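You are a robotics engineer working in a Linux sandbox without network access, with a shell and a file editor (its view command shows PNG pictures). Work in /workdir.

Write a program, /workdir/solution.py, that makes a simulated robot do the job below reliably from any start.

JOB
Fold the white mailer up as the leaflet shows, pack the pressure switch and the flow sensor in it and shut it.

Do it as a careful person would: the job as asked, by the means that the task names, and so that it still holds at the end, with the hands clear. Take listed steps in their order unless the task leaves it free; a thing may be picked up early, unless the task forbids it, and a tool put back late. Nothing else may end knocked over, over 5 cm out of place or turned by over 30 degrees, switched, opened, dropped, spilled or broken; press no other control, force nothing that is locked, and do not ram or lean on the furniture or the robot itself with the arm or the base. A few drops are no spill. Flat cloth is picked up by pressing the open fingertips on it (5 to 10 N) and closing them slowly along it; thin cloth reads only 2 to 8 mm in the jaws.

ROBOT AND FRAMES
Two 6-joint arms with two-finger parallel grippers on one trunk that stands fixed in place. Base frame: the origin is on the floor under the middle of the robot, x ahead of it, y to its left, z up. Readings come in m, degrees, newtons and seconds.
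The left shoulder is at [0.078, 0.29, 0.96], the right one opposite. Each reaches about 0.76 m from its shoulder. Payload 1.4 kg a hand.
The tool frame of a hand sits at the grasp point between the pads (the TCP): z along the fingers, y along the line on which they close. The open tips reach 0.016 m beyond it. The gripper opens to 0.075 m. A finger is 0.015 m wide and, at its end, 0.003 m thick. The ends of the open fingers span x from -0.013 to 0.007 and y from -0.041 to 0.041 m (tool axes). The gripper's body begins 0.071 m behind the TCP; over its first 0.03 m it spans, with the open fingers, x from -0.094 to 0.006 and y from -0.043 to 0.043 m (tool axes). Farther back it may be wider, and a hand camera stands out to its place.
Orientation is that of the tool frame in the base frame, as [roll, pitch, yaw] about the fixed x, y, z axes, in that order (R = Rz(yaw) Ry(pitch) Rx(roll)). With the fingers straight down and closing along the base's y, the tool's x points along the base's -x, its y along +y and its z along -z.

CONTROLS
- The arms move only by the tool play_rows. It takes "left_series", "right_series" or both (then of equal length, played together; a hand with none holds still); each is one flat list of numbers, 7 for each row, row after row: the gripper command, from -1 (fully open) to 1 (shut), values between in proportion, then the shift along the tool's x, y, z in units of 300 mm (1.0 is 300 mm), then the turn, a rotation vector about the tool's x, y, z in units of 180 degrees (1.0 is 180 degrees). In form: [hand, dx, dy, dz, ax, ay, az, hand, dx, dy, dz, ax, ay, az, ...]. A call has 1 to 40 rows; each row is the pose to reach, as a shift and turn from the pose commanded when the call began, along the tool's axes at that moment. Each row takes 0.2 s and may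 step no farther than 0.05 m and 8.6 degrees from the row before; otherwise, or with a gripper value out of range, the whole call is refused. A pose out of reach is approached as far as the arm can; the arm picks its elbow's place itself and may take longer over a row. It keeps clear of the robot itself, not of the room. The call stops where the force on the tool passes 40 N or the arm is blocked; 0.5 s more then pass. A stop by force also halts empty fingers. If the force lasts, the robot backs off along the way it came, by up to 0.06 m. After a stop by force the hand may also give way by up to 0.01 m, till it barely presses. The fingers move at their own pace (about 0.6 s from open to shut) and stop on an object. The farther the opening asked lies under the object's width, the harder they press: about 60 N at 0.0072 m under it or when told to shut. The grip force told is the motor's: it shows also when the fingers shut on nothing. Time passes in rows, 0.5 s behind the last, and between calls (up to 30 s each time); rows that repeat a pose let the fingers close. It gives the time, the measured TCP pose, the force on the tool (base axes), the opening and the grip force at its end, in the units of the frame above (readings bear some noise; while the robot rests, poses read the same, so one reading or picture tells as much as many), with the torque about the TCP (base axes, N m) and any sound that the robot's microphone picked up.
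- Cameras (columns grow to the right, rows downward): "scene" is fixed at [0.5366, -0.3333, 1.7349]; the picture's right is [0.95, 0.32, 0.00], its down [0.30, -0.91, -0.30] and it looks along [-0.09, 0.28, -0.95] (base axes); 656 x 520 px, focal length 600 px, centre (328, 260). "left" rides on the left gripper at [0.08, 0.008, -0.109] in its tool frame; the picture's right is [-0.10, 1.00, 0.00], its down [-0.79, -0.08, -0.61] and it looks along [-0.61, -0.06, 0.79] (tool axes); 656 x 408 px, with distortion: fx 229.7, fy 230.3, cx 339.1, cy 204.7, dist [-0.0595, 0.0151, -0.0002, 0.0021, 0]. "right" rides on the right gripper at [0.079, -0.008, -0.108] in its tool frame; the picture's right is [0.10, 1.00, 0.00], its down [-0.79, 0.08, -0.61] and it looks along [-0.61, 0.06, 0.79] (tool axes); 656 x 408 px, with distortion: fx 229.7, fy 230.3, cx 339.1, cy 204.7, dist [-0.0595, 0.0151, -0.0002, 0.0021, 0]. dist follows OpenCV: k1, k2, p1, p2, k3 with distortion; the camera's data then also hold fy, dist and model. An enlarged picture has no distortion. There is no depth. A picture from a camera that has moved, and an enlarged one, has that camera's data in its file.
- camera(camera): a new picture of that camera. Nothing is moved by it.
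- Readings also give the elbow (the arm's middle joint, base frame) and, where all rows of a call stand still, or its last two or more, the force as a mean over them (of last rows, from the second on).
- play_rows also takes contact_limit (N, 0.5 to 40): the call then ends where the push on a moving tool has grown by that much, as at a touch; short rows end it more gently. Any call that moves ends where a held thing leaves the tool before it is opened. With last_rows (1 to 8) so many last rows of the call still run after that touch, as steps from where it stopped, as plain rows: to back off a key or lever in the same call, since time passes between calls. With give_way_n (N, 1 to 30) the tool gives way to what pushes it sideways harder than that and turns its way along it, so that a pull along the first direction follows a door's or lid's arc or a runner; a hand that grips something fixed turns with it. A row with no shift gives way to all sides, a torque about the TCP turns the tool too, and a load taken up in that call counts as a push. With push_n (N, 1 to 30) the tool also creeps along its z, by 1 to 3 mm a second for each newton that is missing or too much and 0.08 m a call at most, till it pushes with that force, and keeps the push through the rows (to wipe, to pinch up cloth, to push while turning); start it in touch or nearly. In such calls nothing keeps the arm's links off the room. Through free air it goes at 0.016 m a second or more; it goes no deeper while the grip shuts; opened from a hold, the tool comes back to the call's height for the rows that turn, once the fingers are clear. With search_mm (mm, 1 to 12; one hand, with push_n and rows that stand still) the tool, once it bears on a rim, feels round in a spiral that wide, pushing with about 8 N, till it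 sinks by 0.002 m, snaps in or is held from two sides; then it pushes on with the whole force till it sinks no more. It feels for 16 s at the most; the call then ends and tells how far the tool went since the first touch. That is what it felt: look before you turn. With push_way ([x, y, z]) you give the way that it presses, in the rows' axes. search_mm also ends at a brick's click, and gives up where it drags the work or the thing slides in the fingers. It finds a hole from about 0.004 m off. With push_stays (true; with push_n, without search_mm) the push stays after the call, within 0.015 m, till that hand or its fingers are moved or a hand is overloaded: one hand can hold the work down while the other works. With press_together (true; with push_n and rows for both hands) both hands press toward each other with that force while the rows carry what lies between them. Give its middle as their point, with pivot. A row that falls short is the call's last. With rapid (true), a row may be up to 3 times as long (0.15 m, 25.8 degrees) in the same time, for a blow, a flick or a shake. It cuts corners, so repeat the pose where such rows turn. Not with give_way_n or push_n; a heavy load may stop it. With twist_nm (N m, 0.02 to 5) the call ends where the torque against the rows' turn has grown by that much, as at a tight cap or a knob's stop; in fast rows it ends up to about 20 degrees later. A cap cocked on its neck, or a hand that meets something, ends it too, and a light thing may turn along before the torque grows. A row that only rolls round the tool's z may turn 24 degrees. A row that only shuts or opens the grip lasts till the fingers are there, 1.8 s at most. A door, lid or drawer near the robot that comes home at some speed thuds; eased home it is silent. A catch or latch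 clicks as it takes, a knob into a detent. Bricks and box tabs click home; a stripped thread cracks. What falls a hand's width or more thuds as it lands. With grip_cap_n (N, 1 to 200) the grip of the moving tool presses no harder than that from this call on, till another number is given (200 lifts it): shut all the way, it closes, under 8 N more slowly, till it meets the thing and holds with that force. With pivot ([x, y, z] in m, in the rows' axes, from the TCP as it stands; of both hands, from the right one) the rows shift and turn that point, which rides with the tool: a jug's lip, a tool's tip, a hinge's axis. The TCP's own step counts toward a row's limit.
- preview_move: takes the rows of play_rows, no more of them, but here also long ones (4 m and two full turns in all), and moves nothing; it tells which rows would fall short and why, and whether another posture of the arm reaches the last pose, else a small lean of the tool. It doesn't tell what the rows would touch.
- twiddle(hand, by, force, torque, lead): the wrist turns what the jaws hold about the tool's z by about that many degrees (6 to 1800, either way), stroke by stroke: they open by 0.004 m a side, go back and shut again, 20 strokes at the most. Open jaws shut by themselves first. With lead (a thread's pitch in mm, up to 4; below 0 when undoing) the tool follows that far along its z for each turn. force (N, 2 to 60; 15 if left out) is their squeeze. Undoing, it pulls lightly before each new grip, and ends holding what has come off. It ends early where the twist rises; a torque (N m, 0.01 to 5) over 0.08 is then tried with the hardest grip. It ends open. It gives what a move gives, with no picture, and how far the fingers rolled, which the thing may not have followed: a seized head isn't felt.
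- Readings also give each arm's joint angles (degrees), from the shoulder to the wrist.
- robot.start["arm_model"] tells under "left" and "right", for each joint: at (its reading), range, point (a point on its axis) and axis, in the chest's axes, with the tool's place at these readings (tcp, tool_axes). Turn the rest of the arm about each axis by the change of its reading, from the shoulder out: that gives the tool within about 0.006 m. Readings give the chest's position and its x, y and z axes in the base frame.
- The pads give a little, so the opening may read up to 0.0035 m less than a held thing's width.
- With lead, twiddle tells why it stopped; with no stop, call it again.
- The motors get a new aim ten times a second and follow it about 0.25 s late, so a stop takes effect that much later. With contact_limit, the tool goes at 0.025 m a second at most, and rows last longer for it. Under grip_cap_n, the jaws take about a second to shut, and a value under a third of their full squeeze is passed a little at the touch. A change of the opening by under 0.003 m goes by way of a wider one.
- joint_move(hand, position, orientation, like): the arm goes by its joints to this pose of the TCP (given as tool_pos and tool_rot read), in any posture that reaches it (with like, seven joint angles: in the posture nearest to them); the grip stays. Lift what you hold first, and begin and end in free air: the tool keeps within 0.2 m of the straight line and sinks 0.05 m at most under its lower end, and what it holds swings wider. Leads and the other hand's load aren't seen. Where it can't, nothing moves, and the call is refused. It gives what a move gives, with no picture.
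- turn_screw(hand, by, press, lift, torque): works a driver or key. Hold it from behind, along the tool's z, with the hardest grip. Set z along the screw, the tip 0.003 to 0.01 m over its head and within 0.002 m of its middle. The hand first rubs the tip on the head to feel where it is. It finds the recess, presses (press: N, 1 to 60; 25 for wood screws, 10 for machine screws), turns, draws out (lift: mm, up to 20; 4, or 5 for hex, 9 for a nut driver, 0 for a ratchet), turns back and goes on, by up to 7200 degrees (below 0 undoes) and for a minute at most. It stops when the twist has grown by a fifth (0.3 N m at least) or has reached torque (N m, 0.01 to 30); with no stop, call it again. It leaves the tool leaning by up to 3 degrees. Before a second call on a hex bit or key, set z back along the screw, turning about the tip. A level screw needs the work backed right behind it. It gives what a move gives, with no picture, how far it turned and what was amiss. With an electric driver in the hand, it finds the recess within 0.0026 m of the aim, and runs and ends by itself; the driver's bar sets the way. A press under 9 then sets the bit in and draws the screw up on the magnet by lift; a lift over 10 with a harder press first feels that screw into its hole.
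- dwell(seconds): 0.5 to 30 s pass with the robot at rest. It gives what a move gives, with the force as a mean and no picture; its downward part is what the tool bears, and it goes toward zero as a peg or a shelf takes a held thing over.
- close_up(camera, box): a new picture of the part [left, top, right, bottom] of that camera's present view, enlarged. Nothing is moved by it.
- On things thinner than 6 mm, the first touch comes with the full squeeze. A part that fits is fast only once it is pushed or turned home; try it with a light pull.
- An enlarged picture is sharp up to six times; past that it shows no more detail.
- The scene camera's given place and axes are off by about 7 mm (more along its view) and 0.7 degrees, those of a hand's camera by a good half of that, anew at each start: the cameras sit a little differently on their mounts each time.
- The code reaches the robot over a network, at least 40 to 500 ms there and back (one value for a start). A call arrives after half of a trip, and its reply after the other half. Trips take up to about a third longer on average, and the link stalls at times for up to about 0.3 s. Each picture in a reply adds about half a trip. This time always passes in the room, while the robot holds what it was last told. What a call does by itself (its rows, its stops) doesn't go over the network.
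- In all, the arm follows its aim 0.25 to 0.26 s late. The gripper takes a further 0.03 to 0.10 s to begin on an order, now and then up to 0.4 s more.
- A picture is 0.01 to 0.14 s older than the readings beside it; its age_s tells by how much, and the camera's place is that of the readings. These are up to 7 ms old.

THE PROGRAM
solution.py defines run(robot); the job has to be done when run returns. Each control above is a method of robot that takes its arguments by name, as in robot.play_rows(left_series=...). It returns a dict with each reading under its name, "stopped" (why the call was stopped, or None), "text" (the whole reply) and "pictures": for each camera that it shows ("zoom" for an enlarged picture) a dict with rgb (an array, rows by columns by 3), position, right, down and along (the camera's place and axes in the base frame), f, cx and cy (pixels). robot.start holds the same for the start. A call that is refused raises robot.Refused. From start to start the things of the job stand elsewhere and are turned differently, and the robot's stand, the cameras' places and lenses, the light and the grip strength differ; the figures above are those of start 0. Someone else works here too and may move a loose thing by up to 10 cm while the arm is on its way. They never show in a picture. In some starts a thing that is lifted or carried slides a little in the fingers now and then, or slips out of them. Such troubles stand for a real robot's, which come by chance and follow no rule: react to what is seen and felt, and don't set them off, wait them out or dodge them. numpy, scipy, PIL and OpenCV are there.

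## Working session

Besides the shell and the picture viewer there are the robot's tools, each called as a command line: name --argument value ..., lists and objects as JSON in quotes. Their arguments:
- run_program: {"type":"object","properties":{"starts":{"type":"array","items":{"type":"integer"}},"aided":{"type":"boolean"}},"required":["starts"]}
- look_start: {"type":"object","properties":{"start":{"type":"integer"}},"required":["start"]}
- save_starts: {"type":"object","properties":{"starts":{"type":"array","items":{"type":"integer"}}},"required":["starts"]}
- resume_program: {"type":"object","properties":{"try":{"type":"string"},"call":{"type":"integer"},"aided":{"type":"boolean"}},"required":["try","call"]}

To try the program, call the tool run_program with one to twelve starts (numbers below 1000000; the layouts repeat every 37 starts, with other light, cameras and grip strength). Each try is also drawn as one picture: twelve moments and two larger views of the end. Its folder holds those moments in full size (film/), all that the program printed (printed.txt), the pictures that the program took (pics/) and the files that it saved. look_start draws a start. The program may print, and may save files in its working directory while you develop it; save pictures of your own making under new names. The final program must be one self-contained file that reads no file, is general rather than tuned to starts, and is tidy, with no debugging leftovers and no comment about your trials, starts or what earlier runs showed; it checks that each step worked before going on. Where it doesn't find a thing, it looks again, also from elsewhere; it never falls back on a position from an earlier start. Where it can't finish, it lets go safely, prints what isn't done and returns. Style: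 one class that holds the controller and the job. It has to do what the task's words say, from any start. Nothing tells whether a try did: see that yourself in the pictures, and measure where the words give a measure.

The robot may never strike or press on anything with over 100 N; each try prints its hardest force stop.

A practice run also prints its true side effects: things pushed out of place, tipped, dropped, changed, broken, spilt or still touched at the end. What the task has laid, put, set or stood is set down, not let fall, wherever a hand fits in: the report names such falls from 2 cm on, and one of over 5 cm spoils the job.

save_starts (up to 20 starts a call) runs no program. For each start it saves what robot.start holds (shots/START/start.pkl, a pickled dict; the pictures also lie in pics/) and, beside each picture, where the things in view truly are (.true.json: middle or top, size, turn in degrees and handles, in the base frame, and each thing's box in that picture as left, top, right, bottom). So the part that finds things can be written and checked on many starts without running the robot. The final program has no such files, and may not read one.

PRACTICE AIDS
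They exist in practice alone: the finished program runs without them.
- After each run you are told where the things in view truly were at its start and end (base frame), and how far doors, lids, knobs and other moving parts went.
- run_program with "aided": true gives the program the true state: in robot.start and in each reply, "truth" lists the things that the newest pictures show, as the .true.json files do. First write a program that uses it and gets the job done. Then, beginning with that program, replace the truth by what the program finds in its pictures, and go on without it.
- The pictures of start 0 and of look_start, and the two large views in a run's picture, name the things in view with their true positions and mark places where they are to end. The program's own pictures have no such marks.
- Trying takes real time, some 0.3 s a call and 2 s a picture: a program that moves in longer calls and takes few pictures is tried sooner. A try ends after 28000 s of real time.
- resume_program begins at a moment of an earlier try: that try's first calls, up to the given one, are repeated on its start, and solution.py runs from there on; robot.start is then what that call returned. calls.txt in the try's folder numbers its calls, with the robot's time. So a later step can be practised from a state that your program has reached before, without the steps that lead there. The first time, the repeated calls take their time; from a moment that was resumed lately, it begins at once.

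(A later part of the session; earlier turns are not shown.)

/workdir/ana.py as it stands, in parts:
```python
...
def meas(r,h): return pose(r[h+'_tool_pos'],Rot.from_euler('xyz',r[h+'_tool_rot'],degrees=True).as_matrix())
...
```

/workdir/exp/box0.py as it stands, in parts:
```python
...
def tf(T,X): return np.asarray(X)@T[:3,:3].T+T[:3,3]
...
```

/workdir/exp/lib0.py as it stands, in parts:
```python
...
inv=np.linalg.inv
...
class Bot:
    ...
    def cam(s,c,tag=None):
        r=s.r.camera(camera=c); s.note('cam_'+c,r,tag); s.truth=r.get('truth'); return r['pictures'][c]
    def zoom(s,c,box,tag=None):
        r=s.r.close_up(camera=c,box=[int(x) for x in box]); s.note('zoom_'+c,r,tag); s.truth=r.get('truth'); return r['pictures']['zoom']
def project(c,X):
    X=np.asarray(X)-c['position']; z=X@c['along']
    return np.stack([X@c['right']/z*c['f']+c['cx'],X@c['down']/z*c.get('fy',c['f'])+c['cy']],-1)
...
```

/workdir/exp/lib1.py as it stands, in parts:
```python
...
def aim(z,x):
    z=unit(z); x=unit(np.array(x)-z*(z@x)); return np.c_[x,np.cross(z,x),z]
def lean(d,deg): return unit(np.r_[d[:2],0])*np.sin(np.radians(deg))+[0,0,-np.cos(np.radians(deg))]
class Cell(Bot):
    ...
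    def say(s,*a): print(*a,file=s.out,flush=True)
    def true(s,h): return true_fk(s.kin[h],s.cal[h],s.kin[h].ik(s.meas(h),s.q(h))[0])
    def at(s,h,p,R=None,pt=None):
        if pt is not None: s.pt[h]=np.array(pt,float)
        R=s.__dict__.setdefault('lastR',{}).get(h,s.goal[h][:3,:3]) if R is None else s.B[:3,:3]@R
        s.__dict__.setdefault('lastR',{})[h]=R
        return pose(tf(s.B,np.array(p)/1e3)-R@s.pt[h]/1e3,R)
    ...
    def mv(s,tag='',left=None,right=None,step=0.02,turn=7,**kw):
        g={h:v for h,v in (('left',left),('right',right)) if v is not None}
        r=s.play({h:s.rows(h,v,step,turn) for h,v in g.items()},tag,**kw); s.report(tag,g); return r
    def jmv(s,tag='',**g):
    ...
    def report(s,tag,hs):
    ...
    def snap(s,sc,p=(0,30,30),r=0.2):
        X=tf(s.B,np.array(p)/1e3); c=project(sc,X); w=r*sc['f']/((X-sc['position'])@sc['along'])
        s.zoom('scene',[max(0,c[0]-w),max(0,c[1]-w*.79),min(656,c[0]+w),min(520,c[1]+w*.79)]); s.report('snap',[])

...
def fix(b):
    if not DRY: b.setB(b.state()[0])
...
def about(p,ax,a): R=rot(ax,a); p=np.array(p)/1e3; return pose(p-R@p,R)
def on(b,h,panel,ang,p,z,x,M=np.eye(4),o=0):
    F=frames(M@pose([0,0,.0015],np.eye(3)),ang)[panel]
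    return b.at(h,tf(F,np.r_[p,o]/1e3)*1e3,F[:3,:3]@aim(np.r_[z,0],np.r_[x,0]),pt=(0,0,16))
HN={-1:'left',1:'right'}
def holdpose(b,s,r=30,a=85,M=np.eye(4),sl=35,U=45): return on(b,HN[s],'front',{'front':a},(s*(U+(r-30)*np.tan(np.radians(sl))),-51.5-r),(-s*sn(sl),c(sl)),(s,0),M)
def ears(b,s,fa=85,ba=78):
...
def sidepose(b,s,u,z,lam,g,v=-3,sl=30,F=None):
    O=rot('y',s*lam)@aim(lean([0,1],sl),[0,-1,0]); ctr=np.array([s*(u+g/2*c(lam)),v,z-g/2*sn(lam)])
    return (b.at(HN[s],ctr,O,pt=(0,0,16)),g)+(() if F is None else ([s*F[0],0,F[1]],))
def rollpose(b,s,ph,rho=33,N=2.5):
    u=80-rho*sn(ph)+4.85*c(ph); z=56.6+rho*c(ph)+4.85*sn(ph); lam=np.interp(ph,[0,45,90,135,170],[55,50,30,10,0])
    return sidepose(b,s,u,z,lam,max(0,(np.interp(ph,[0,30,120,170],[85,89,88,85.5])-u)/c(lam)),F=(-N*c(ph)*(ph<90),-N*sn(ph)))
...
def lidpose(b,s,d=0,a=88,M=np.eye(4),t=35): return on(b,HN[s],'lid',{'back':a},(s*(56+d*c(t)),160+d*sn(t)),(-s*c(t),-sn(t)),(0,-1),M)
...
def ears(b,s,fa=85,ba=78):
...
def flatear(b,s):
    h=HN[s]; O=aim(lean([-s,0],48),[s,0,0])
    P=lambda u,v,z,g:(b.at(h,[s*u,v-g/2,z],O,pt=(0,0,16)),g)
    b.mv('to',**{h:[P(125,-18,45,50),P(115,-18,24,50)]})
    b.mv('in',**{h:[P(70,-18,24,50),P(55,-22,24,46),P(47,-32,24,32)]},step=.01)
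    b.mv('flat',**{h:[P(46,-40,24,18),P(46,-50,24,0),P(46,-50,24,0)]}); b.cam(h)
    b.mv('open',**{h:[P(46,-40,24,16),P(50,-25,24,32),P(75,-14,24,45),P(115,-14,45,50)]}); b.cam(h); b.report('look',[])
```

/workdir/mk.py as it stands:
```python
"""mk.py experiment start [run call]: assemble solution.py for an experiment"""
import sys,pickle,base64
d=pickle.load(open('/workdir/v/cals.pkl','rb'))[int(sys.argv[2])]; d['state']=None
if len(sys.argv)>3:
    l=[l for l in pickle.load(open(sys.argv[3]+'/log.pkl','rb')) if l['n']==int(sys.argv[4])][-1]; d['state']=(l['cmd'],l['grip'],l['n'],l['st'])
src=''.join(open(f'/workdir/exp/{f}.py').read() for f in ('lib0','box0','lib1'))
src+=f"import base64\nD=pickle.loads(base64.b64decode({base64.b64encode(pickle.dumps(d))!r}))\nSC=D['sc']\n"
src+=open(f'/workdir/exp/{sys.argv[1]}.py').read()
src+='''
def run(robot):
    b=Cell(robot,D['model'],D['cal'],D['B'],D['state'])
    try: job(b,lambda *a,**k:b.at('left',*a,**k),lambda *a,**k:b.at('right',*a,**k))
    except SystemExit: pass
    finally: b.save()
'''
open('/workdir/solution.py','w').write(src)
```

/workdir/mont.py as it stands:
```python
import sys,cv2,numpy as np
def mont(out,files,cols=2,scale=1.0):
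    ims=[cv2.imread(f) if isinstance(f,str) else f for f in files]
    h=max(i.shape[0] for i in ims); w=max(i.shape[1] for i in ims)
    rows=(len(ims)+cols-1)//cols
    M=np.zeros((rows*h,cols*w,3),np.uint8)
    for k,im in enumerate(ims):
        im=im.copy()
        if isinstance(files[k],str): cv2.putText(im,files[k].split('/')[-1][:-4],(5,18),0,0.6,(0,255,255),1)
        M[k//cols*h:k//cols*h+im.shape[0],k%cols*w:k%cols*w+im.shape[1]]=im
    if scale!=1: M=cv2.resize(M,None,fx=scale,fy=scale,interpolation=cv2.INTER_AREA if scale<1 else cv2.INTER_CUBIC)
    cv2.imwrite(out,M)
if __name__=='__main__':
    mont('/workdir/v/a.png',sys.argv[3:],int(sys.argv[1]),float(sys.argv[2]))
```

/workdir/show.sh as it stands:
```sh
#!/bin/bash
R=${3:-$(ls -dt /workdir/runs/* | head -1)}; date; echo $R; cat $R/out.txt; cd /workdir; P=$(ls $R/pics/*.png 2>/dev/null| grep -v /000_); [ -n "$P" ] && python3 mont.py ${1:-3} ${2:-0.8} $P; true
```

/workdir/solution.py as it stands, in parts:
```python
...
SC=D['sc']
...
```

```bash
cd /workdir && cat > exp/e18.py <<'E'
def job(b,L,R):
    s=1; S=lambda *a,**k:sidepose(b,s,*a,**k)
    c=b.cam('left'); X=tf(inv(b.true('left'))@b.B,[.076,0,.02]); X=tf(b.meas('left'),X); p=project(c,X)
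    look=lambda:(b.zoom('left',[p[0]-60,p[1]-38,p[0]+60,p[1]+38]),b.report('look',[]))
    look()
    b.mv('shut',right=[S(80,23,0,0,F=(0,0))]*3); b.say(b.last['right_grip_force']); look()
    for lam in (6,12,6,0,-6,0): b.mv(f'rock{lam}',right=[S(80,23,lam,0)]*2)
    look()
    b.mv('open',right=[sidepose(b,1,65,23,0,30)]*3+[sidepose(b,1,65,80,0,30,v=-30)]); look()
E
python3 mk.py e18 14 runs/048_start14 138
```

```text
(no output)
```

resume_program --try "048_start14" --call 138 --aided true

```text
start 14: the program ran to its end; ended at 212 s after 13 calls; force stops 0; side effects: mailer lid is still touched; mailer left dust is still touched; picture: runs/049_start14/film.png
truly, at the start (base frame, m): white mailer middle [0.365, 0.002, 0.741], turned -73.0 degrees; pressure switch middle [0.685, -0.111, 0.754], turned -123.0 degrees; white mailer inside top [0.369, 0.003, 0.743], turned -73.0 degrees; flow sensor middle [0.755, -0.166, 0.754], turned -133.0 degrees; white mailer left front ear middle [0.26, 0.076, 0.741], turned to -0.0 degrees (shut 90.0, open 0.0); white mailer left outer wall middle [0.332, 0.108, 0.741], turned to -0.0 degrees (shut 90.0, open 0.0); white mailer left wall top middle [0.323, 0.137, 0.741], turned to -0.0 degrees (shut 90.0, open 0.0); white mailer left inner wall middle [0.314, 0.166, 0.741], turned to -0.0 degrees (shut 90.0, open 0.0); white mailer front wall middle [0.29, -0.022, 0.741], turned to 0.0 degrees (shut 90.0, open 0.0); white mailer left back ear middle [0.408, 0.123, 0.741], turned to 0.0 degrees (shut 90.0, open 0.0); white mailer back wall middle [0.441, 0.025, 0.741], turned to -0.0 degrees (shut 90.0, open 0.0); white mailer right front ear middle [0.322, -0.119, 0.741], turned to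 -0.0 degrees (shut 90.0, open 0.0); white mailer left lid wing middle [0.487, 0.136, 0.741], turned to 0.0 degrees (shut 90.0, open 0.0); white mailer right outer wall middle [0.398, -0.104, 0.741], turned to -0.0 degrees (shut 90.0, open 0.0); white mailer lid middle [0.514, 0.048, 0.741], turned to -0.0 degrees (shut 90.0, open 0.0); white mailer right back ear middle [0.47, -0.073, 0.741], turned to 0.0 degrees (shut 90.0, open 0.0)
truly, at the end (base frame, m): white mailer middle [0.42, 0.037, 0.742], turned -84.0 degrees; pressure switch middle [0.686, -0.112, 0.754], turned -123.0 degrees; white mailer inside top [0.424, 0.038, 0.743], turned -84.0 degrees; flow sensor middle [0.757, -0.167, 0.754], turned -133.0 degrees; white mailer left lid wing middle [0.462, 0.134, 0.847], turned to -0.3 degrees (shut 90.0, open 0.0); white mailer right wall top middle [0.427, -0.043, 0.797], turned to 76.8 degrees (shut 90.0, open 0.0); white mailer right front ear middle [0.396, -0.046, 0.77], turned to 89.4 degrees (shut 90.0, open 0.0); white mailer right inner wall middle [0.427, -0.039, 0.771], turned to 102.3 degrees (shut 90.0, open 0.0); white mailer right outer wall middle [0.428, -0.046, 0.769], turned to 89.6 degrees (shut 90.0, open 0.0); white mailer lid middle [0.471, 0.042, 0.846], turned to 5.9 degrees (shut 90.0, open 0.0); white mailer right lid wing middle [0.48, -0.049, 0.847], turned to 0.1 degrees (shut 90.0, open 0.0); white mailer tuck flap middle [0.467, 0.042, 0.92], turned to -0.0 degrees (shut 90.0, open 0.0); white mailer left back ear middle [0.462, 0.144, 0.768], turned to 0.6 degrees (shut 90.0, open 0.0); white mailer front wall middle [0.366, 0.032, 0.769], turned to 84.2 degrees (shut 90.0, open 0.0); white mailer back wall middle [0.472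, 0.042, 0.769], turned to 87.1 degrees (shut 90.0, open 0.0); white mailer left outer wall middle [0.409, 0.148, 0.742], turned to 0.9 degrees (shut 90.0, open 0.0)
truly, parts that move: white mailer left front ear turns from 90 (shut) to 0 (open) degrees: -0 at the start, -4.9 to -0 on the way, -4.9 at the end; white mailer left outer wall turns from 90 (shut) to 0 (open) degrees: -0 at the start, -0 to 3.1 on the way, 0.9 at the end; white mailer left wall top turns from 90 (shut) to 0 (open) degrees: -0 at the start, -0 to 5.3 on the way, 5.3 at the end; white mailer left inner wall turns from 90 (shut) to 0 (open) degrees: -0 at the start, -0 to -0 on the way, -0 at the end; white mailer front wall turns from 90 (shut) to 0 (open) degrees: 0 at the start, 0 to 90.9 on the way, 84.2 at the end; white mailer left back ear turns from 90 (shut) to 0 (open) degrees: 0 at the start, 0 to 0.6 on the way, 0.6 at the end; white mailer back wall turns from 90 (shut) to 0 (open) degrees: -0 at the start, -0 to 90.8 on the way, 87.1 at the end; white mailer right front ear turns from 90 (shut) to 0 (open) degrees: -0 at the start, -0 to 172.1 on the way, 89.4 at the end
```

```bash
cd /workdir && ./show.sh 3 0.8
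```

```text
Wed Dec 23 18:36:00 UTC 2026
/workdir/runs/049_start14
140 look: box[1 -4 1] -85 0 | inner_r=68
141 shut: R c[80 -3 23] t[75.3 -2. 26.9] F[0.6 3.1 -6.7] o17 | inner_r=81 lid=7 outer_r=90 top_r=84
51.8
142 look: |
143 rock6: R c[80 -3 23] t[81.6 -0.8 26.7] F[-2.8 2.6 -8.1] o10 | inner_r=110 top_r=70
144 rock12: R c[80 -3 23] t[80.7 -0.3 27.2] F[-4. 3.7 -9.5] o13 box[2 -4 2] -84 0 | inner_r=112 top_r=62
145 rock6: R c[80 -3 23] t[82. -0.1 26.6] F[-2.6 2.1 -7.4] o10 | back=87 inner_r=108 top_r=72
146 rock0: R c[80 -3 23] t[81. -0.7 26.5] F[-0.8 1.4 -6. ] o9 | inner_r=104 top_r=77
147 rock-6: R c[80 -3 23] t[78.7 -1.4 26.5] F[0.8 2.3 -5.4] o10 box[1 -4 2] -84 0 | inner_r=100 lid=6 top_r=81 heard:click
148 rock0: R c[80 -3 23] t[81.4 0.1 26.3] F[-1.3 1.3 -5.1] o9 box[1 -3 1] -84 0 | inner_r=103 top_r=77
149 look: |
150 open: R c[80 -30 80] t[79.4 -29.8 79.1] F[0.5 -1.1 2.2] o30 box[1 -3 2] -84 0 | inner_r=102
151 look: |
```

View /workdir/v/a.png

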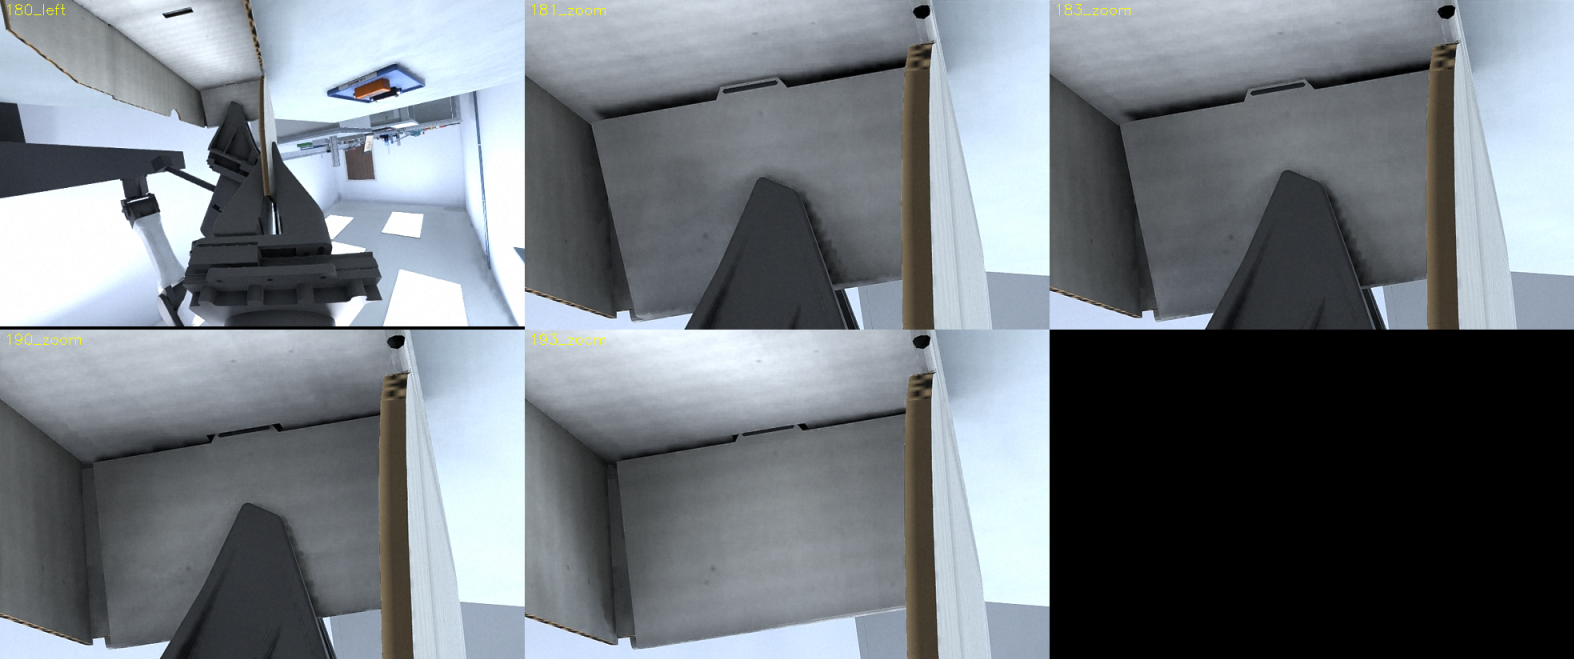

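```bash
cd /workdir && cat > exp/e18.py <<'E'
def job(b,L,R):
    s=1; S=lambda *a,**k:sidepose(b,s,*a,**k)
    b.mv('shut',right=[S(80,27,0,0,F=(0,-4))]*3,grip_cap_n=200)
    for lam in (-6,-12,-18,0,-18,0,-18,0): b.mv(f'rock{lam}',right=[S(80,27,lam,0)]*2)
    b.cam('left'); b.report('look',[])
    b.mv('loose',right=[S(79,27,12,15)]*3)
    for lam in (12,0,-12,0): b.mv(f'rock{lam}',right=[S(80,27,lam,0)]*2)
    b.cam('left'); b.report('look',[])
E
python3 mk.py e18 14 runs/047_start14 135
```

```text
(no output)
```

resume_program --try "047_start14" --call 135 --aided true

```text
start 14: the program ran to its end; ended at 217 s after 16 calls; force stops 0; side effects: mailer lid is still touched; mailer left dust is still touched; mailer right side is still touched; mailer right inner is still touched; picture: runs/050_start14/film.png
truly, at the start (base frame, m): white mailer middle [0.365, 0.002, 0.741], turned -73.0 degrees; pressure switch middle [0.685, -0.111, 0.754], turned -123.0 degrees; white mailer inside top [0.369, 0.003, 0.743], turned -73.0 degrees; flow sensor middle [0.755, -0.166, 0.754], turned -133.0 degrees; white mailer left front ear middle [0.26, 0.076, 0.741], turned to -0.0 degrees (shut 90.0, open 0.0); white mailer left outer wall middle [0.332, 0.108, 0.741], turned to -0.0 degrees (shut 90.0, open 0.0); white mailer left wall top middle [0.323, 0.137, 0.741], turned to -0.0 degrees (shut 90.0, open 0.0); white mailer left inner wall middle [0.314, 0.166, 0.741], turned to -0.0 degrees (shut 90.0, open 0.0); white mailer front wall middle [0.29, -0.022, 0.741], turned to 0.0 degrees (shut 90.0, open 0.0); white mailer left back ear middle [0.408, 0.123, 0.741], turned to 0.0 degrees (shut 90.0, open 0.0); white mailer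 back wall middle [0.441, 0.025, 0.741], turned to -0.0 degrees (shut 90.0, open 0.0); white mailer right front ear middle [0.322, -0.119, 0.741], turned to -0.0 degrees (shut 90.0, open 0.0); white mailer left lid wing middle [0.487, 0.136, 0.741], turned to 0.0 degrees (shut 90.0, open 0.0); white mailer right outer wall middle [0.398, -0.104, 0.741], turned to -0.0 degrees (shut 90.0, open 0.0); white mailer lid middle [0.514, 0.048, 0.741], turned to -0.0 degrees (shut 90.0, open 0.0); white mailer right back ear middle [0.47, -0.073, 0.741], turned to 0.0 degrees (shut 90.0, open 0.0)
truly, at the end (base frame, m): white mailer middle [0.418, 0.037, 0.742], turned -85.0 degrees; pressure switch middle [0.686, -0.112, 0.754], turned -123.0 degrees; white mailer inside top [0.422, 0.037, 0.743], turned -85.0 degrees; flow sensor middle [0.757, -0.167, 0.754], turned -133.0 degrees; white mailer right inner wall middle [0.425, -0.04, 0.774], turned to 120.4 degrees (shut 90.0, open 0.0); white mailer right outer wall middle [0.425, -0.046, 0.77], turned to 90.4 degrees (shut 90.0, open 0.0); white mailer left lid wing middle [0.47, 0.134, 0.847], turned to 1.5 degrees (shut 90.0, open 0.0); white mailer right wall top middle [0.425, -0.042, 0.799], turned to 59.1 degrees (shut 90.0, open 0.0); white mailer right front ear middle [0.391, -0.045, 0.772], turned to 89.9 degrees (shut 90.0, open 0.0); white mailer lid middle [0.478, 0.042, 0.846], turned to 4.6 degrees (shut 90.0, open 0.0); white mailer front wall middle [0.362, 0.032, 0.768], turned to 79.7 degrees (shut 90.0, open 0.0); white mailer tuck flap middle [0.481, 0.042, 0.92], turned to -0.0 degrees (shut 90.0, open 0.0); white mailer left back ear middle [0.464, 0.143, 0.767], turned to 0.5 degrees (shut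 90.0, open 0.0); white mailer right lid wing middle [0.485, -0.05, 0.847], turned to 0.1 degrees (shut 90.0, open 0.0); white mailer back wall middle [0.473, 0.041, 0.769], turned to 83.3 degrees (shut 90.0, open 0.0); white mailer left outer wall middle [0.409, 0.148, 0.742], turned to 1.2 degrees (shut 90.0, open 0.0)
truly, parts that move: white mailer left front ear turns from 90 (shut) to 0 (open) degrees: -0 at the start, -4.9 to -0 on the way, -4.9 at the end; white mailer left outer wall turns from 90 (shut) to 0 (open) degrees: -0 at the start, -0 to 2.9 on the way, 1.2 at the end; white mailer left wall top turns from 90 (shut) to 0 (open) degrees: -0 at the start, -0 to 5.2 on the way, 5.2 at the end; white mailer left inner wall turns from 90 (shut) to 0 (open) degrees: -0 at the start, -0 to -0 on the way, -0 at the end; white mailer front wall turns from 90 (shut) to 0 (open) degrees: 0 at the start, 0 to 79.7 on the way, 79.7 at the end; white mailer left back ear turns from 90 (shut) to 0 (open) degrees: 0 at the start, 0 to 0.6 on the way, 0.5 at the end; white mailer back wall turns from 90 (shut) to 0 (open) degrees: -0 at the start, -0 to 87 on the way, 83.3 at the end; white mailer right front ear turns from 90 (shut) to 0 (open) degrees: -0 at the start, -0 to 99.5 on the way, 89.9 at the end
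```

```bash
cd /workdir && ./show.sh 3 0.8
```

```text
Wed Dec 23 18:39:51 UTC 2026
/workdir/runs/050_start14
136 shut: R c[80 -3 27] t[79.6 0.1 29.6] F[-0.4 0.5 -7. ] o8 box[-1 -1 1] -85 0 | fear_r=90 front=76 inner_r=123 top_r=55
137 rock-6: R c[80 -3 27] t[78. -1.5 29.3] F[1.1 1.2 -6.9] o9 | top_r=57
138 rock-12: R c[80 -3 27] t[78.3 -2.2 29. ] F[1.4 1.6 -6.7] o12 box[-1 -2 1] -85 0 | inner_r=122
139 rock-18: R c[80 -3 27] t[79.1 -2.4 28.8] F[1.5 1.4 -6.1] o15 | front=78 top_r=58
140 rock0: R c[80 -3 27] t[79.4 -0.7 28.3] F[-0.2 -0.6 -4.5] o8 |
141 rock-18: R c[80 -3 27] t[78.6 -3.1 27.4] F[1.5 1.5 -4.4] o15 box[-2 -2 2] -86 0 | wing_l=1
142 rock0: R c[80 -3 27] t[79. -1. 27.1] F[0.1 -1.6 -2.1] o8 box[-2 -2 1] -86 0 | front=79
143 rock-18: R c[80 -3 27] t[77.7 -4.4 26.7] F[1.8 1.6 -4.2] o15 box[-2 -3 2] -86 0 | inner_r=120
144 rock0: R c[80 -3 27] t[79.1 -1.6 26.4] F[0.4 -2.3 -0.9] o8 box[-2 -3 1] -86 0 |
145 look: |
146 loose: R c[86 -3 25] t[80.2 -5.1 23.6] F[4.6 -3.3 3.8] o16 box[1 -4 1] -85 0 | inner_r=117 top_r=53
147 rock12: R c[80 -3 27] t[83.5 -6.2 23.6] F[-0.3 -1.3 -1.1] o13 box[5 -5 1] -85 0 | inner_r=118 top_r=56
148 rock0: R c[80 -3 27] t[83.7 -8. 23.8] F[0.4 -0.5 -1.5] o8 box[4 -6 2] -85 0 | inner_r=120 top_r=59
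149 rock-12: R c[80 -3 27] t[79.4 -8. 25.3] F[1.8 2.6 -3.9] o12 box[1 -5 3] -85 1 | front=80 inner_r=119 top_r=61
150 rock0: R c[80 -3 27] t[81.5 -5.7 23.4] F[0.6 -2. 1.6] o8 box[1 -5 2] -85 0 | inner_r=120 top_r=59
151 look: |
```

```bash
cd /workdir && cat >> exp/lib1.py <<'E'
def wallpose(b,s,M=np.eye(4)): return b.B@M@inv(b.B)@sidepose(b,s,80,28,0,0)[0]
def sidewall(b,s,holdpose):
    h=HN[s]; o=HN[-s]; S=lambda *a,**k:sidepose(b,s,*a,**k)
    b.jmv('out',**{h:S(215,60,55,0)})
    b.mv('tilt',**{o:[(holdpose(b,-s),[0,0,0]),holdpose(b,-s,M=about([-s*83,0,0],'y',-s*9))],h:[S(215,30,55,0),S(212,12,55,0)]})
    b.mv('in',**{h:[S(178,12,55,0),S(178,30,55,0)]},step=.01)
    b.mv('set',**{o:[holdpose(b,-s),(holdpose(b,-s),[0,0,-12])]})
    for A in ((25,35,45,55),(65,75,82,88)): b.mv('up',**{h:[S(83.3+r*c(a),1.5+r*sn(a),55,0,F=(-sn(a),c(a))) for a in A for r in [np.interp(a,[20,60],[97,90])]]})
    for A in ((15,30,45),(60,75,90,105),(120,135,150)): b.mv(f'roll{A[-1]}',**{h:[rollpose(b,s,a) for a in A]})
    b.mv('close',**{h:[S(68,31,5,17,F=(0,0)),S(80,29,6,0),S(80,29,6,0)]})
    for lam in (0,-6,-10,0): b.mv(f'rock{lam}',**{h:[S(80,29,lam,0,F=(0,-3))]*2})
E
cat > exp/e19.py <<'E'
def job(b,L,R):
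    fix(b)
    b.mv('hold',right=[(wallpose(b,1),30)]+[(wallpose(b,1),0,[0,0,-10])]*2)
    b.mv('letgo',left=[(lidpose(b,-1,0,93),[0,0,0])]+[(lidpose(b,-1,0,93),40)]*2+[lidpose(b,-1,85,93)]); fix(b)
    ears(b,-1,84,87); flatear(b,-1); fix(b); sidewall(b,-1,wallpose)
    b.mv('open',left=[sidepose(b,-1,65,29,0,30,F=(0,0))]*3+[sidepose(b,-1,65,80,0,30,v=-30)],right=[sidepose(b,1,65,28,0,30,F=(0,0))]*3+[sidepose(b,1,65,80,0,30,v=-30)]); b.cam('right'); b.snap(SC,(0,0,30),.15)
E
python3 mk.py e19 14 runs/049_start14 151 && python3 dry.py 14
```

```text
159 out {'ljoint': (0, '3')}
160 fear {'ljoint': (3, '3')}
180 roll150 {'arms': (36, 'm5-m5')}
181 close {'arms': (37, 'm5-m5')}
182 rock0 {'arms': (23, 'm5-m5')}
183 rock-6 {'arms': (1, 'm5-m5')}
184 rock-10 {'arms': (-13, 'm5-m5')}
185 rock0 {'arms': (4, 'm5-m5')}
186 open {'arms': (16, 'm5-m5')}
time 58 calls 35
```

resume_program --try "049_start14" --call 151 --aided true

```text
start 14: the program ran to its end; ended at 261 s after 33 calls; force stops 0; side effects: mailer right side is still touched; mailer right inner is still touched; mailer left side is still touched; mailer left inner is still touched; picture: runs/051_start14/film.png
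truly, at the start (base frame, m): white mailer middle [0.365, 0.002, 0.741], turned -73.0 degrees; pressure switch middle [0.685, -0.111, 0.754], turned -123.0 degrees; white mailer inside top [0.369, 0.003, 0.743], turned -73.0 degrees; flow sensor middle [0.755, -0.166, 0.754], turned -133.0 degrees; white mailer left front ear middle [0.26, 0.076, 0.741], turned to -0.0 degrees (shut 90.0, open 0.0); white mailer left outer wall middle [0.332, 0.108, 0.741], turned to -0.0 degrees (shut 90.0, open 0.0); white mailer left wall top middle [0.323, 0.137, 0.741], turned to -0.0 degrees (shut 90.0, open 0.0); white mailer left inner wall middle [0.314, 0.166, 0.741], turned to -0.0 degrees (shut 90.0, open 0.0); white mailer front wall middle [0.29, -0.022, 0.741], turned to 0.0 degrees (shut 90.0, open 0.0); white mailer left back ear middle [0.408, 0.123, 0.741], turned to 0.0 degrees (shut 90.0, open 0.0); white mailer back wall middle [0.441, 0.025, 0.741], turned to -0.0 degrees (shut 90.0, open 0.0); white mailer right front ear middle [0.322, -0.119, 0.741], turned to -0.0 degrees (shut 90.0, open 0.0); white mailer left lid wing middle [0.487, 0.136, 0.741], turned to 0.0 degrees (shut 90.0, open 0.0); white mailer right outer wall middle [0.398, -0.104, 0.741], turned to -0.0 degrees (shut 90.0, open 0.0); white mailer lid middle [0.514, 0.048, 0.741], turned to -0.0 degrees (shut 90.0, open 0.0); white mailer right back ear middle [0.47, -0.073, 0.741], turned to 0.0 degrees (shut 90.0, open 0.0)
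truly, at the end (base frame, m): white mailer middle [0.426, 0.038, 0.742], turned -84.0 degrees; pressure switch middle [0.686, -0.112, 0.754], turned -123.0 degrees; white mailer inside top [0.43, 0.039, 0.743], turned -84.0 degrees; flow sensor middle [0.757, -0.167, 0.754], turned -133.0 degrees; white mailer right wall top middle [0.434, -0.041, 0.797], turned to 77.9 degrees (shut 90.0, open 0.0); white mailer left wall top middle [0.418, 0.117, 0.798], turned to 76.8 degrees (shut 90.0, open 0.0); white mailer left inner wall middle [0.419, 0.108, 0.772], turned to 90.5 degrees (shut 90.0, open 0.0); white mailer right inner wall middle [0.434, -0.038, 0.771], turned to 102.5 degrees (shut 90.0, open 0.0); white mailer right outer wall middle [0.435, -0.045, 0.769], turned to 89.9 degrees (shut 90.0, open 0.0); white mailer left outer wall middle [0.418, 0.121, 0.77], turned to 90.7 degrees (shut 90.0, open 0.0); white mailer left front ear middle [0.39, 0.113, 0.768], turned to 95.1 degrees (shut 90.0, open 0.0); white mailer right front ear middle [0.406, -0.044, 0.767], turned to 89.5 degrees (shut 90.0, open 0.0); white mailer left back ear middle [0.45, 0.119, 0.77], turned to 94.0 degrees (shut 90.0, open 0.0); white mailer right back ear middle [0.466, -0.038, 0.769], turned to 89.5 degrees (shut 90.0, open 0.0); white mailer front wall middle [0.375, 0.033, 0.769], turned to 90.3 degrees (shut 90.0, open 0.0); white mailer right lid wing middle [0.497, -0.047, 0.846], turned to 0.1 degrees (shut 90.0, open 0.0)
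truly, parts that move: white mailer left front ear turns from 90 (shut) to 0 (open) degrees: -0 at the start, -4.9 to 172.1 on the way, 95.1 at the end; white mailer left outer wall turns from 90 (shut) to 0 (open) degrees: -0 at the start, -0 to 90.7 on the way, 90.7 at the end; white mailer left wall top turns from 90 (shut) to 0 (open) degrees: -0 at the start, -0 to 95.9 on the way, 76.8 at the end; white mailer left inner wall turns from 90 (shut) to 0 (open) degrees: -0 at the start, -0 to 90.5 on the way, 90.5 at the end; white mailer front wall turns from 90 (shut) to 0 (open) degrees: 0 at the start, 0 to 90.4 on the way, 90.3 at the end; white mailer left back ear turns from 90 (shut) to 0 (open) degrees: 0 at the start, 0 to 145.4 on the way, 94 at the end; white mailer back wall turns from 90 (shut) to 0 (open) degrees: -0 at the start, -0 to 88 on the way, 87.8 at the end; white mailer right front ear turns from 90 (shut) to 0 (open) degrees: -0 at the start, -0 to 90 on the way, 89.5 at the end
```

```bash
cd /workdir && ./show.sh 3 0.8
```

```text
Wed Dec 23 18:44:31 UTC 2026
/workdir/runs/051_start14
152 hold: R c[80 -3 28] t[81.3 -7.9 29.1] F[-0.9 4.1 -17.3] o9 box[0 0 1] -84 0 |
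153 letgo: L c[-126 43 159] t[-127.5 43.5 156.5] F[0.3 0. 0.9] o40 box[0 0 2] -84 0 | back=88 lid=1 top_l=1
154 over: L c[-155 73 54] t[-154.4 71.9 56.8] F[3.6 2.8 -5.2] o0 |
155 down: L c[-110 73 24] t[-110.9 71. 24.7] F[3.9 2.8 -4.6] o0 | wing_l=-3
156 bear: L c[-102 27 27] t[-103.3 34. 27.8] F[-1.1 -2.7 1.9] o0 | bear_l=50 wing_l=-1
157 bear: L c[-66 16 27] t[-67.5 16. 26.9] F[3.1 1.3 -2.7] o0 | bear_l=117
158 bear: L c[-47 27 27] t[-48.4 23.4 24.5] F[1.9 1.5 -1.4] o0 | bear_l=145
159 out: L c[-115 -67 18] t[-115.7 -68.9 17.9] F[6.2 4.4 -8. ] o0 box[0 0 1] -84 0 | bear_l=73
160 fear: L c[-115 -47 20] t[-115.4 -50. 18.7] F[1.2 0.7 -1. ] o0 | fear_l=11
161 fear: L c[-103 -26 22] t[-106. -28.7 20.9] F[4.9 1.4 -5.1] o0 box[0 0 2] -84 0 | fear_l=54
162 fear: L c[-66 -17 23] t[-68.6 -16.6 22.4] F[3.1 -0.5 -1.7] o0 | fear_l=114
163 fear: L c[-56 -21 23] t[-58. -17.8 22.2] F[2.2 -1.4 -0.9] o0 | fear_l=127
164 fear: L c[-47 -28 22] t[-49.4 -24.8 21.4] F[2.5 -0.9 -1.4] o0 | fear_l=141
165 out: L c[-117 -6 69] t[-118.3 -5.1 68.2] F[-0.4 -0.3 1.1] o0 box[0 1 2] -84 0 | fear_l=71
166 to: L c[-115 -43 24] t[-114.2 -43.4 25.1] F[0.8 -0. -1.5] o50 |
167 in: L c[-47 -48 24] t[-48.3 -46.4 24.3] F[2.5 0.1 -2.9] o32 | fear_l=147 lid=-1 top_r=78
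168 flat: L c[-46 -50 24] t[-47.1 -50. 24. ] F[2.3 0.4 -2.5] o7 box[0 1 1] -84 0 | fear_l=172 front=90
170 open: L c[-115 -39 45] t[-115. -38. 43.5] F[-3.1 -0.8 4.6] o50 box[0 1 2] -84 0 | fear_l=90
171 look: |
172 out: L c[-215 -3 60] t[-215.6 -2.7 59.2] F[-0.4 -0.9 0.9] o0 box[0 0 2] -84 0 |
173 tilt: L c[-212 -3 12] t[-212.5 -4.1 12.3] F[3.8 1.8 -2.5] o0 R c[84 -3 28] t[84.9 -4. 31. ] F[-2.8 4.5 -9.3] o9 box[0 2 14] -84 9 |
174 in: L c[-178 -3 30] t[-177.5 -2.9 30.3] F[-1.6 -1.3 0.2] o0 box[0 3 14] -84 9 | outer_l=2
175 set: R c[80 -3 28] t[78.6 -4.6 28.9] F[0.1 1.8 -15.4] o9 box[-2 4 3] -84 1 | inner_l=7 outer_l=12 top_l=8
176 up: L c[-135 -3 76] t[-135.6 -1.6 76.8] F[1.3 -0.3 0.3] o0 box[-1 5 3] -84 1 | bear_l=82 outer_l=50
177 up: L c[-86 -3 91] t[-87.5 -4.5 90. ] F[4.5 2.1 -1.4] o0 | bear_l=89 inner_l=5 outer_l=86 top_l=6
178 roll45: L c[-74 -3 66] t[-72.3 -5. 70. ] F[6.7 3.2 -7.3] o45 box[-1 5 2] -84 0 | bear_l=90 inner_l=13 outer_l=90 top_l=35
179 roll105: L c[-68 -3 44] t[-66.7 -4.2 44.6] F[1.2 1.5 -5.6] o46 | inner_l=11 top_l=92
180 roll150: L c[-73 -3 29] t[-71.7 -1.9 31.1] F[0.3 1.3 -5.4] o26 box[-1 5 1] -84 0 | inner_l=53 top_l=96
181 close: L c[-80 -3 29] t[-77.8 -0.9 30.9] F[-0.2 0.4 -2.1] o16 | fear_l=89 inner_l=81 outer_l=89 top_l=85
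182 rock0: L c[-80 -3 29] t[-76.2 -2. 31.5] F[-1. 2.3 -7.9] o16 | inner_l=86 outer_l=90 top_l=80
183 rock-6: L c[-80 -3 29] t[-75.7 -2.2 32.3] F[-2.9 3. -9.3] o16 box[0 5 2] -84 0 | bear_l=94 fear_l=95 inner_l=88 top_l=78
184 rock-10: L c[-80 -3 29] t[-75.9 -2.2 32.3] F[-7.4 2.4 -8.4] o15 | inner_l=90 top_l=77 left hand out of reach, approached as far as the arm can:row 1 (row 1: the arm would meet the other arm; short by 0.002 m and 4.0 degrees)
```

```bash
cd /workdir && cat > exp/e19.py <<'E'
def job(b,L,R):
    S=lambda *a,**k:sidepose(b,-1,*a,**k)
    b.mv('regrip',right=[sidepose(b,1,80,28,0,20,F=(0,0))]*2+[sidepose(b,1,80,30,0,20,v=14,sl=50)]+[sidepose(b,1,80,30,0,0,v=14,sl=50)]*2+[sidepose(b,1,80,30,0,0,v=14,sl=50,F=(0,-8))])
    b.mv('close',left=[S(66,31,-2,20,F=(0,0)),S(71,31,-2,10),S(71,31,-2,10)])
    for lam in (3,7,10,14,0,-4,-8,-12,0): b.mv(f'rock{lam}',left=[S(80,30,lam,0,F=(0,-2))]*2)
    b.mv('open',left=[S(65,29,0,30,F=(0,0))]*3+[S(65,80,0,30,v=-30)],right=[sidepose(b,1,65,30,0,30,v=14,sl=50,F=(0,0))]*3+[sidepose(b,1,65,80,0,30,v=-30,sl=50)]); b.cam('right'); b.snap(SC,(0,0,30),.15)
E
sed -i 's/sidepose(b,1,80,28,0,20,F=(0,0))\]\*2+\[sidepose(b,1,80,30,0,20,/sidepose(b,1,70,28,0,20,F=(0,0))]*2+[sidepose(b,1,70,30,0,20,/' exp/e19.py
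python3 mk.py e19 14 runs/051_start14 180 && python3 dry.py 14
```

```text
181 regrip {'arms': (32, 'm5-m5')}
182 close {'arms': (38, 'm5-m5')}
188 rock-4 {'arms': (36, 'm5-m5')}
189 rock-8 {'arms': (25, 'm5-m5')}
190 rock-12 {'arms': (14, 'm5-m5')}
191 rock0 {'arms': (31, 'm5-m5')}
time 18 calls 13
```

resume_program --try "051_start14" --call 180 --aided true

```text
start 14: the program ran to its end; ended at 275 s after 14 calls; force stops 0; side effects: none; picture: runs/052_start14/film.png
truly, at the start (base frame, m): white mailer middle [0.365, 0.002, 0.741], turned -73.0 degrees; pressure switch middle [0.685, -0.111, 0.754], turned -123.0 degrees; white mailer inside top [0.369, 0.003, 0.743], turned -73.0 degrees; flow sensor middle [0.755, -0.166, 0.754], turned -133.0 degrees; white mailer left front ear middle [0.26, 0.076, 0.741], turned to -0.0 degrees (shut 90.0, open 0.0); white mailer left outer wall middle [0.332, 0.108, 0.741], turned to -0.0 degrees (shut 90.0, open 0.0); white mailer left wall top middle [0.323, 0.137, 0.741], turned to -0.0 degrees (shut 90.0, open 0.0); white mailer left inner wall middle [0.314, 0.166, 0.741], turned to -0.0 degrees (shut 90.0, open 0.0); white mailer front wall middle [0.29, -0.022, 0.741], turned to 0.0 degrees (shut 90.0, open 0.0); white mailer left back ear middle [0.408, 0.123, 0.741], turned to 0.0 degrees (shut 90.0, open 0.0); white mailer back wall middle [0.441, 0.025, 0.741], turned to -0.0 degrees (shut 90.0, open 0.0); white mailer right front ear middle [0.322, -0.119, 0.741], turned to -0.0 degrees (shut 90.0, open 0.0); white mailer left lid wing middle [0.487, 0.136, 0.741], turned to 0.0 degrees (shut 90.0, open 0.0); white mailer right outer wall middle [0.398, -0.104, 0.741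], turned to -0.0 degrees (shut 90.0, open 0.0); white mailer lid middle [0.514, 0.048, 0.741], turned to -0.0 degrees (shut 90.0, open 0.0); white mailer right back ear middle [0.47, -0.073, 0.741], turned to 0.0 degrees (shut 90.0, open 0.0)
truly, at the end (base frame, m): white mailer middle [0.426, 0.035, 0.741], turned -85.0 degrees; pressure switch middle [0.686, -0.112, 0.754], turned -123.0 degrees; white mailer inside top [0.43, 0.035, 0.743], turned -85.0 degrees; flow sensor middle [0.757, -0.167, 0.754], turned -133.0 degrees; white mailer left wall top middle [0.419, 0.115, 0.797], turned to 74.5 degrees (shut 90.0, open 0.0); white mailer right wall top middle [0.434, -0.045, 0.797], turned to 78.4 degrees (shut 90.0, open 0.0); white mailer right front ear middle [0.405, -0.047, 0.767], turned to 89.4 degrees (shut 90.0, open 0.0); white mailer left front ear middle [0.39, 0.112, 0.767], turned to 89.5 degrees (shut 90.0, open 0.0); white mailer right inner wall middle [0.433, -0.041, 0.771], turned to 100.6 degrees (shut 90.0, open 0.0); white mailer left inner wall middle [0.419, 0.111, 0.772], turned to 104.4 degrees (shut 90.0, open 0.0); white mailer right outer wall middle [0.434, -0.048, 0.769], turned to 89.6 degrees (shut 90.0, open 0.0); white mailer left outer wall middle [0.419, 0.118, 0.769], turned to 89.7 degrees (shut 90.0, open 0.0); white mailer left back ear middle [0.45, 0.118, 0.769], turned to 89.4 degrees (shut 90.0, open 0.0); white mailer right back ear middle [0.465, -0.042, 0.769], turned to 89.4 degrees (shut 90.0, open 0.0); white mailer front wall middle [0.375, 0.03, 0.769], turned to 90.3 degrees (shut 90.0, open 0.0); white mailer left lid wing middle [0.479, 0.132, 0.847], turned to -1.2 degrees (shut 90.0, open 0.0)
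truly, parts that move: white mailer left front ear turns from 90 (shut) to 0 (open) degrees: -0 at the start, -4.9 to 172.1 on the way, 89.5 at the end; white mailer left outer wall turns from 90 (shut) to 0 (open) degrees: -0 at the start, -0 to 90.6 on the way, 89.7 at the end; white mailer left wall top turns from 90 (shut) to 0 (open) degrees: -0 at the start, -0 to 95.9 on the way, 74.5 at the end; white mailer left inner wall turns from 90 (shut) to 0 (open) degrees: -0 at the start, -0 to 115.7 on the way, 104.4 at the end; white mailer front wall turns from 90 (shut) to 0 (open) degrees: 0 at the start, 0 to 90.4 on the way, 90.3 at the end; white mailer left back ear turns from 90 (shut) to 0 (open) degrees: 0 at the start, 0 to 145.4 on the way, 89.4 at the end; white mailer back wall turns from 90 (shut) to 0 (open) degrees: -0 at the start, -0 to 88 on the way, 85.2 at the end; white mailer right front ear turns from 90 (shut) to 0 (open) degrees: -0 at the start, -0 to 89.8 on the way, 89.4 at the end
```

```bash
cd /workdir && ./show.sh 3 0.8
```

```text
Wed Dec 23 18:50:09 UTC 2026
/workdir/runs/052_start14
181 regrip: R c[80 14 30] t[80.3 12. 28. ] F[0.5 -0.1 -6.9] o9 box[0 4 2] -85 0 | back=85 inner_l=52 top_l=96
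182 close: L c[-76 -3 31] t[-72.9 -1.9 33. ] F[-1. 1. -2.8] o17 box[2 5 1] -85 0 | bear_l=93 fear_l=96 inner_l=77 top_l=86
183 rock3: L c[-80 -3 30] t[-79. -0.9 33. ] F[1.2 2. -8.7] o9 | bear_l=89 fear_l=90 inner_l=108 top_l=70
184 rock7: L c[-80 -3 30] t[-79.4 -1. 32.9] F[2.3 2.2 -9.4] o10 box[2 5 2] -85 0 | inner_l=111 top_l=68
185 rock10: L c[-80 -3 30] t[-79.2 -1. 33.4] F[2.9 3.1 -11.4] o12 | inner_l=112 top_l=63
186 rock14: L c[-80 -3 30] t[-78.6 -1. 33.6] F[3.3 3.3 -11.5] o14 | inner_l=116 top_l=55
187 rock0: L c[-80 -3 30] t[-78.9 -1. 33.1] F[0.4 1.5 -8.2] o8 box[2 5 1] -85 0 | inner_l=106 top_l=74
188 rock-4: L c[-80 -3 30] t[-77.5 -1.8 32.8] F[-0.6 2.2 -7.7] o9 box[2 5 2] -85 0 | inner_l=104 top_l=76
189 rock-8: L c[-80 -3 30] t[-76.8 -1.7 32.7] F[-1.6 2.3 -7. ] o10 box[3 5 2] -85 0 | inner_l=100 top_l=81 heard:click
190 rock-12: L c[-80 -3 30] t[-76.9 -1.6 33.3] F[-1.9 2.7 -8.1] o12 box[3 5 2] -85 1 | inner_l=93 top_l=87
191 rock0: L c[-80 -3 30] t[-78.5 -0.1 32.9] F[0.5 0.9 -6.7] o8 box[3 5 1] -85 0 | inner_l=106 top_l=75
192 open: L c[-80 -30 80] t[-79.1 -29. 79.4] F[-0.6 -1.3 2.9] o30 R c[80 -30 80] t[80.1 -29.5 78.9] F[0.7 -3.9 4.1] o30 | inner_l=104 inner_r=101
194 snap: |
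```

```bash
cd /workdir && cat >> exp/lib1.py <<'E'
def presstop(b,s):
    h=HN[s]; O=aim(lean([-s*.3,1],8),[s,0,0])
    P=lambda z,F=0:(b.at(h,[s*78,-15,z],O,pt=(0,0,16)),0,[0,0,-F])
    b.jmv('over',**{h:P(85)[:2]}); b.mv('press',**{h:[P(62),P(58,18),P(58,18)]}); b.mv('up',**{h:[P(60),P(85)]})
def wingpose(b,s,ang,u,n,g,t=22,v=146):
    """pushing finger's tip at u, n mm in front of the lid's middle plane"""
    return (on(b,HN[s],'lid',ang,(s*u,v),(-s*c(t),-sn(t)),(0,-1),o=n-g/2),g)
def wing(b,s,ang):
    h=HN[s]; W=lambda *a,**k:wingpose(b,s,ang,*a,**k)
    b.jmv('beside',**{h:W(160,-22,0,v=165)})
    b.mv('behind',**{h:[W(140,-22,0),W(97,-22,0)]})
    b.mv('wing',**{h:[W(97,-5,0),W(98,10,0),W(92,22,45)]},step=.01)
    b.mv('wing',**{h:[W(75,27,45),W(58,24,42),W(50,15,30)]},step=.01)
    b.mv('flat',**{h:[W(50,9,18),W(50,1.5,0),W(50,1.5,0)]})
def wingoff(b,s,ang):
    W=lambda *a,**k:wingpose(b,s,ang,*a,**k)
    b.mv('off',**{HN[s]:[W(50,1.5,0)+([0,0,0],),W(50,10,18),W(56,24,38),W(80,30,45),W(140,30,45,v=165)]})
def tuckpose(b,s,ang,r,n,g,sl=40,U=5):
    return (on(b,HN[s],'lid',ang,(s*U,206.1+r),(-s*sn(sl),-c(sl)),(s,0),o=n-g/2),g)
E
cat > exp/e20.py <<'E'
def job(b,L,R):
    fix(b); ang={'back':86,'lid':0}
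    b.jmv('aside',left=(lidpose(b,-1,100,86),40))
    presstop(b,1)
    b.mv('pinch',left=[lidpose(b,-1,0,86)]+[(lidpose(b,-1,0,86),0)]*2+[(lidpose(b,-1,0,86),[0,0,-6])])
    wing(b,1,ang)
    b.mv('letgo',left=[(lidpose(b,-1,0,86),[0,0,0])]+[(lidpose(b,-1,0,86),40)]*2+[lidpose(b,-1,95,86)],right=[wingpose(b,1,ang,50,1.5,0)+([0,0,-6],)])
    wing(b,-1,ang); b.mv('down',left=[wingpose(b,-1,ang,50,1.5,0)+([0,0,-10],)]); wingoff(b,1,ang); b.snap(SC,(0,30,80),.15)
    T=lambda *a,**k:tuckpose(b,1,ang,*a,**k)
    b.jmv('above',right=T(90,-16,0,U=60)); b.mv('behind',right=[T(70,-16,0),T(36,-16,0)])
    for A in ((0,15,30),(45,60),(75,90,100)): b.mv('tuck',right=[T(36*c(a)+3*sn(a),36*sn(a)-5*c(a),0 if a<40 else 50)+(4*np.array([0,-c(a),-sn(a)]),) for a in A],step=.01)
    b.cam('left'); wingoff(b,-1,ang); b.cam('left')
    b.mv('tuck',right=[T(36*c(a)+3*sn(a),36*sn(a)-3*c(a),36*sn(a)+8)+([0,0,-3],) for a in (115,130,145,160)])
    b.mv('flat',right=[T(-33,1.5,0)]*3); b.cam('left'); b.snap(SC,(0,30,80),.15)
E
python3 mk.py e20 14 runs/052_start14 194 && python3 dry.py 14
```

```text
UNREACH right [ 23.9  65.6   2.   88.   50.6 -65.4] 20.852267149408288 -> 
time 39 calls 19
```

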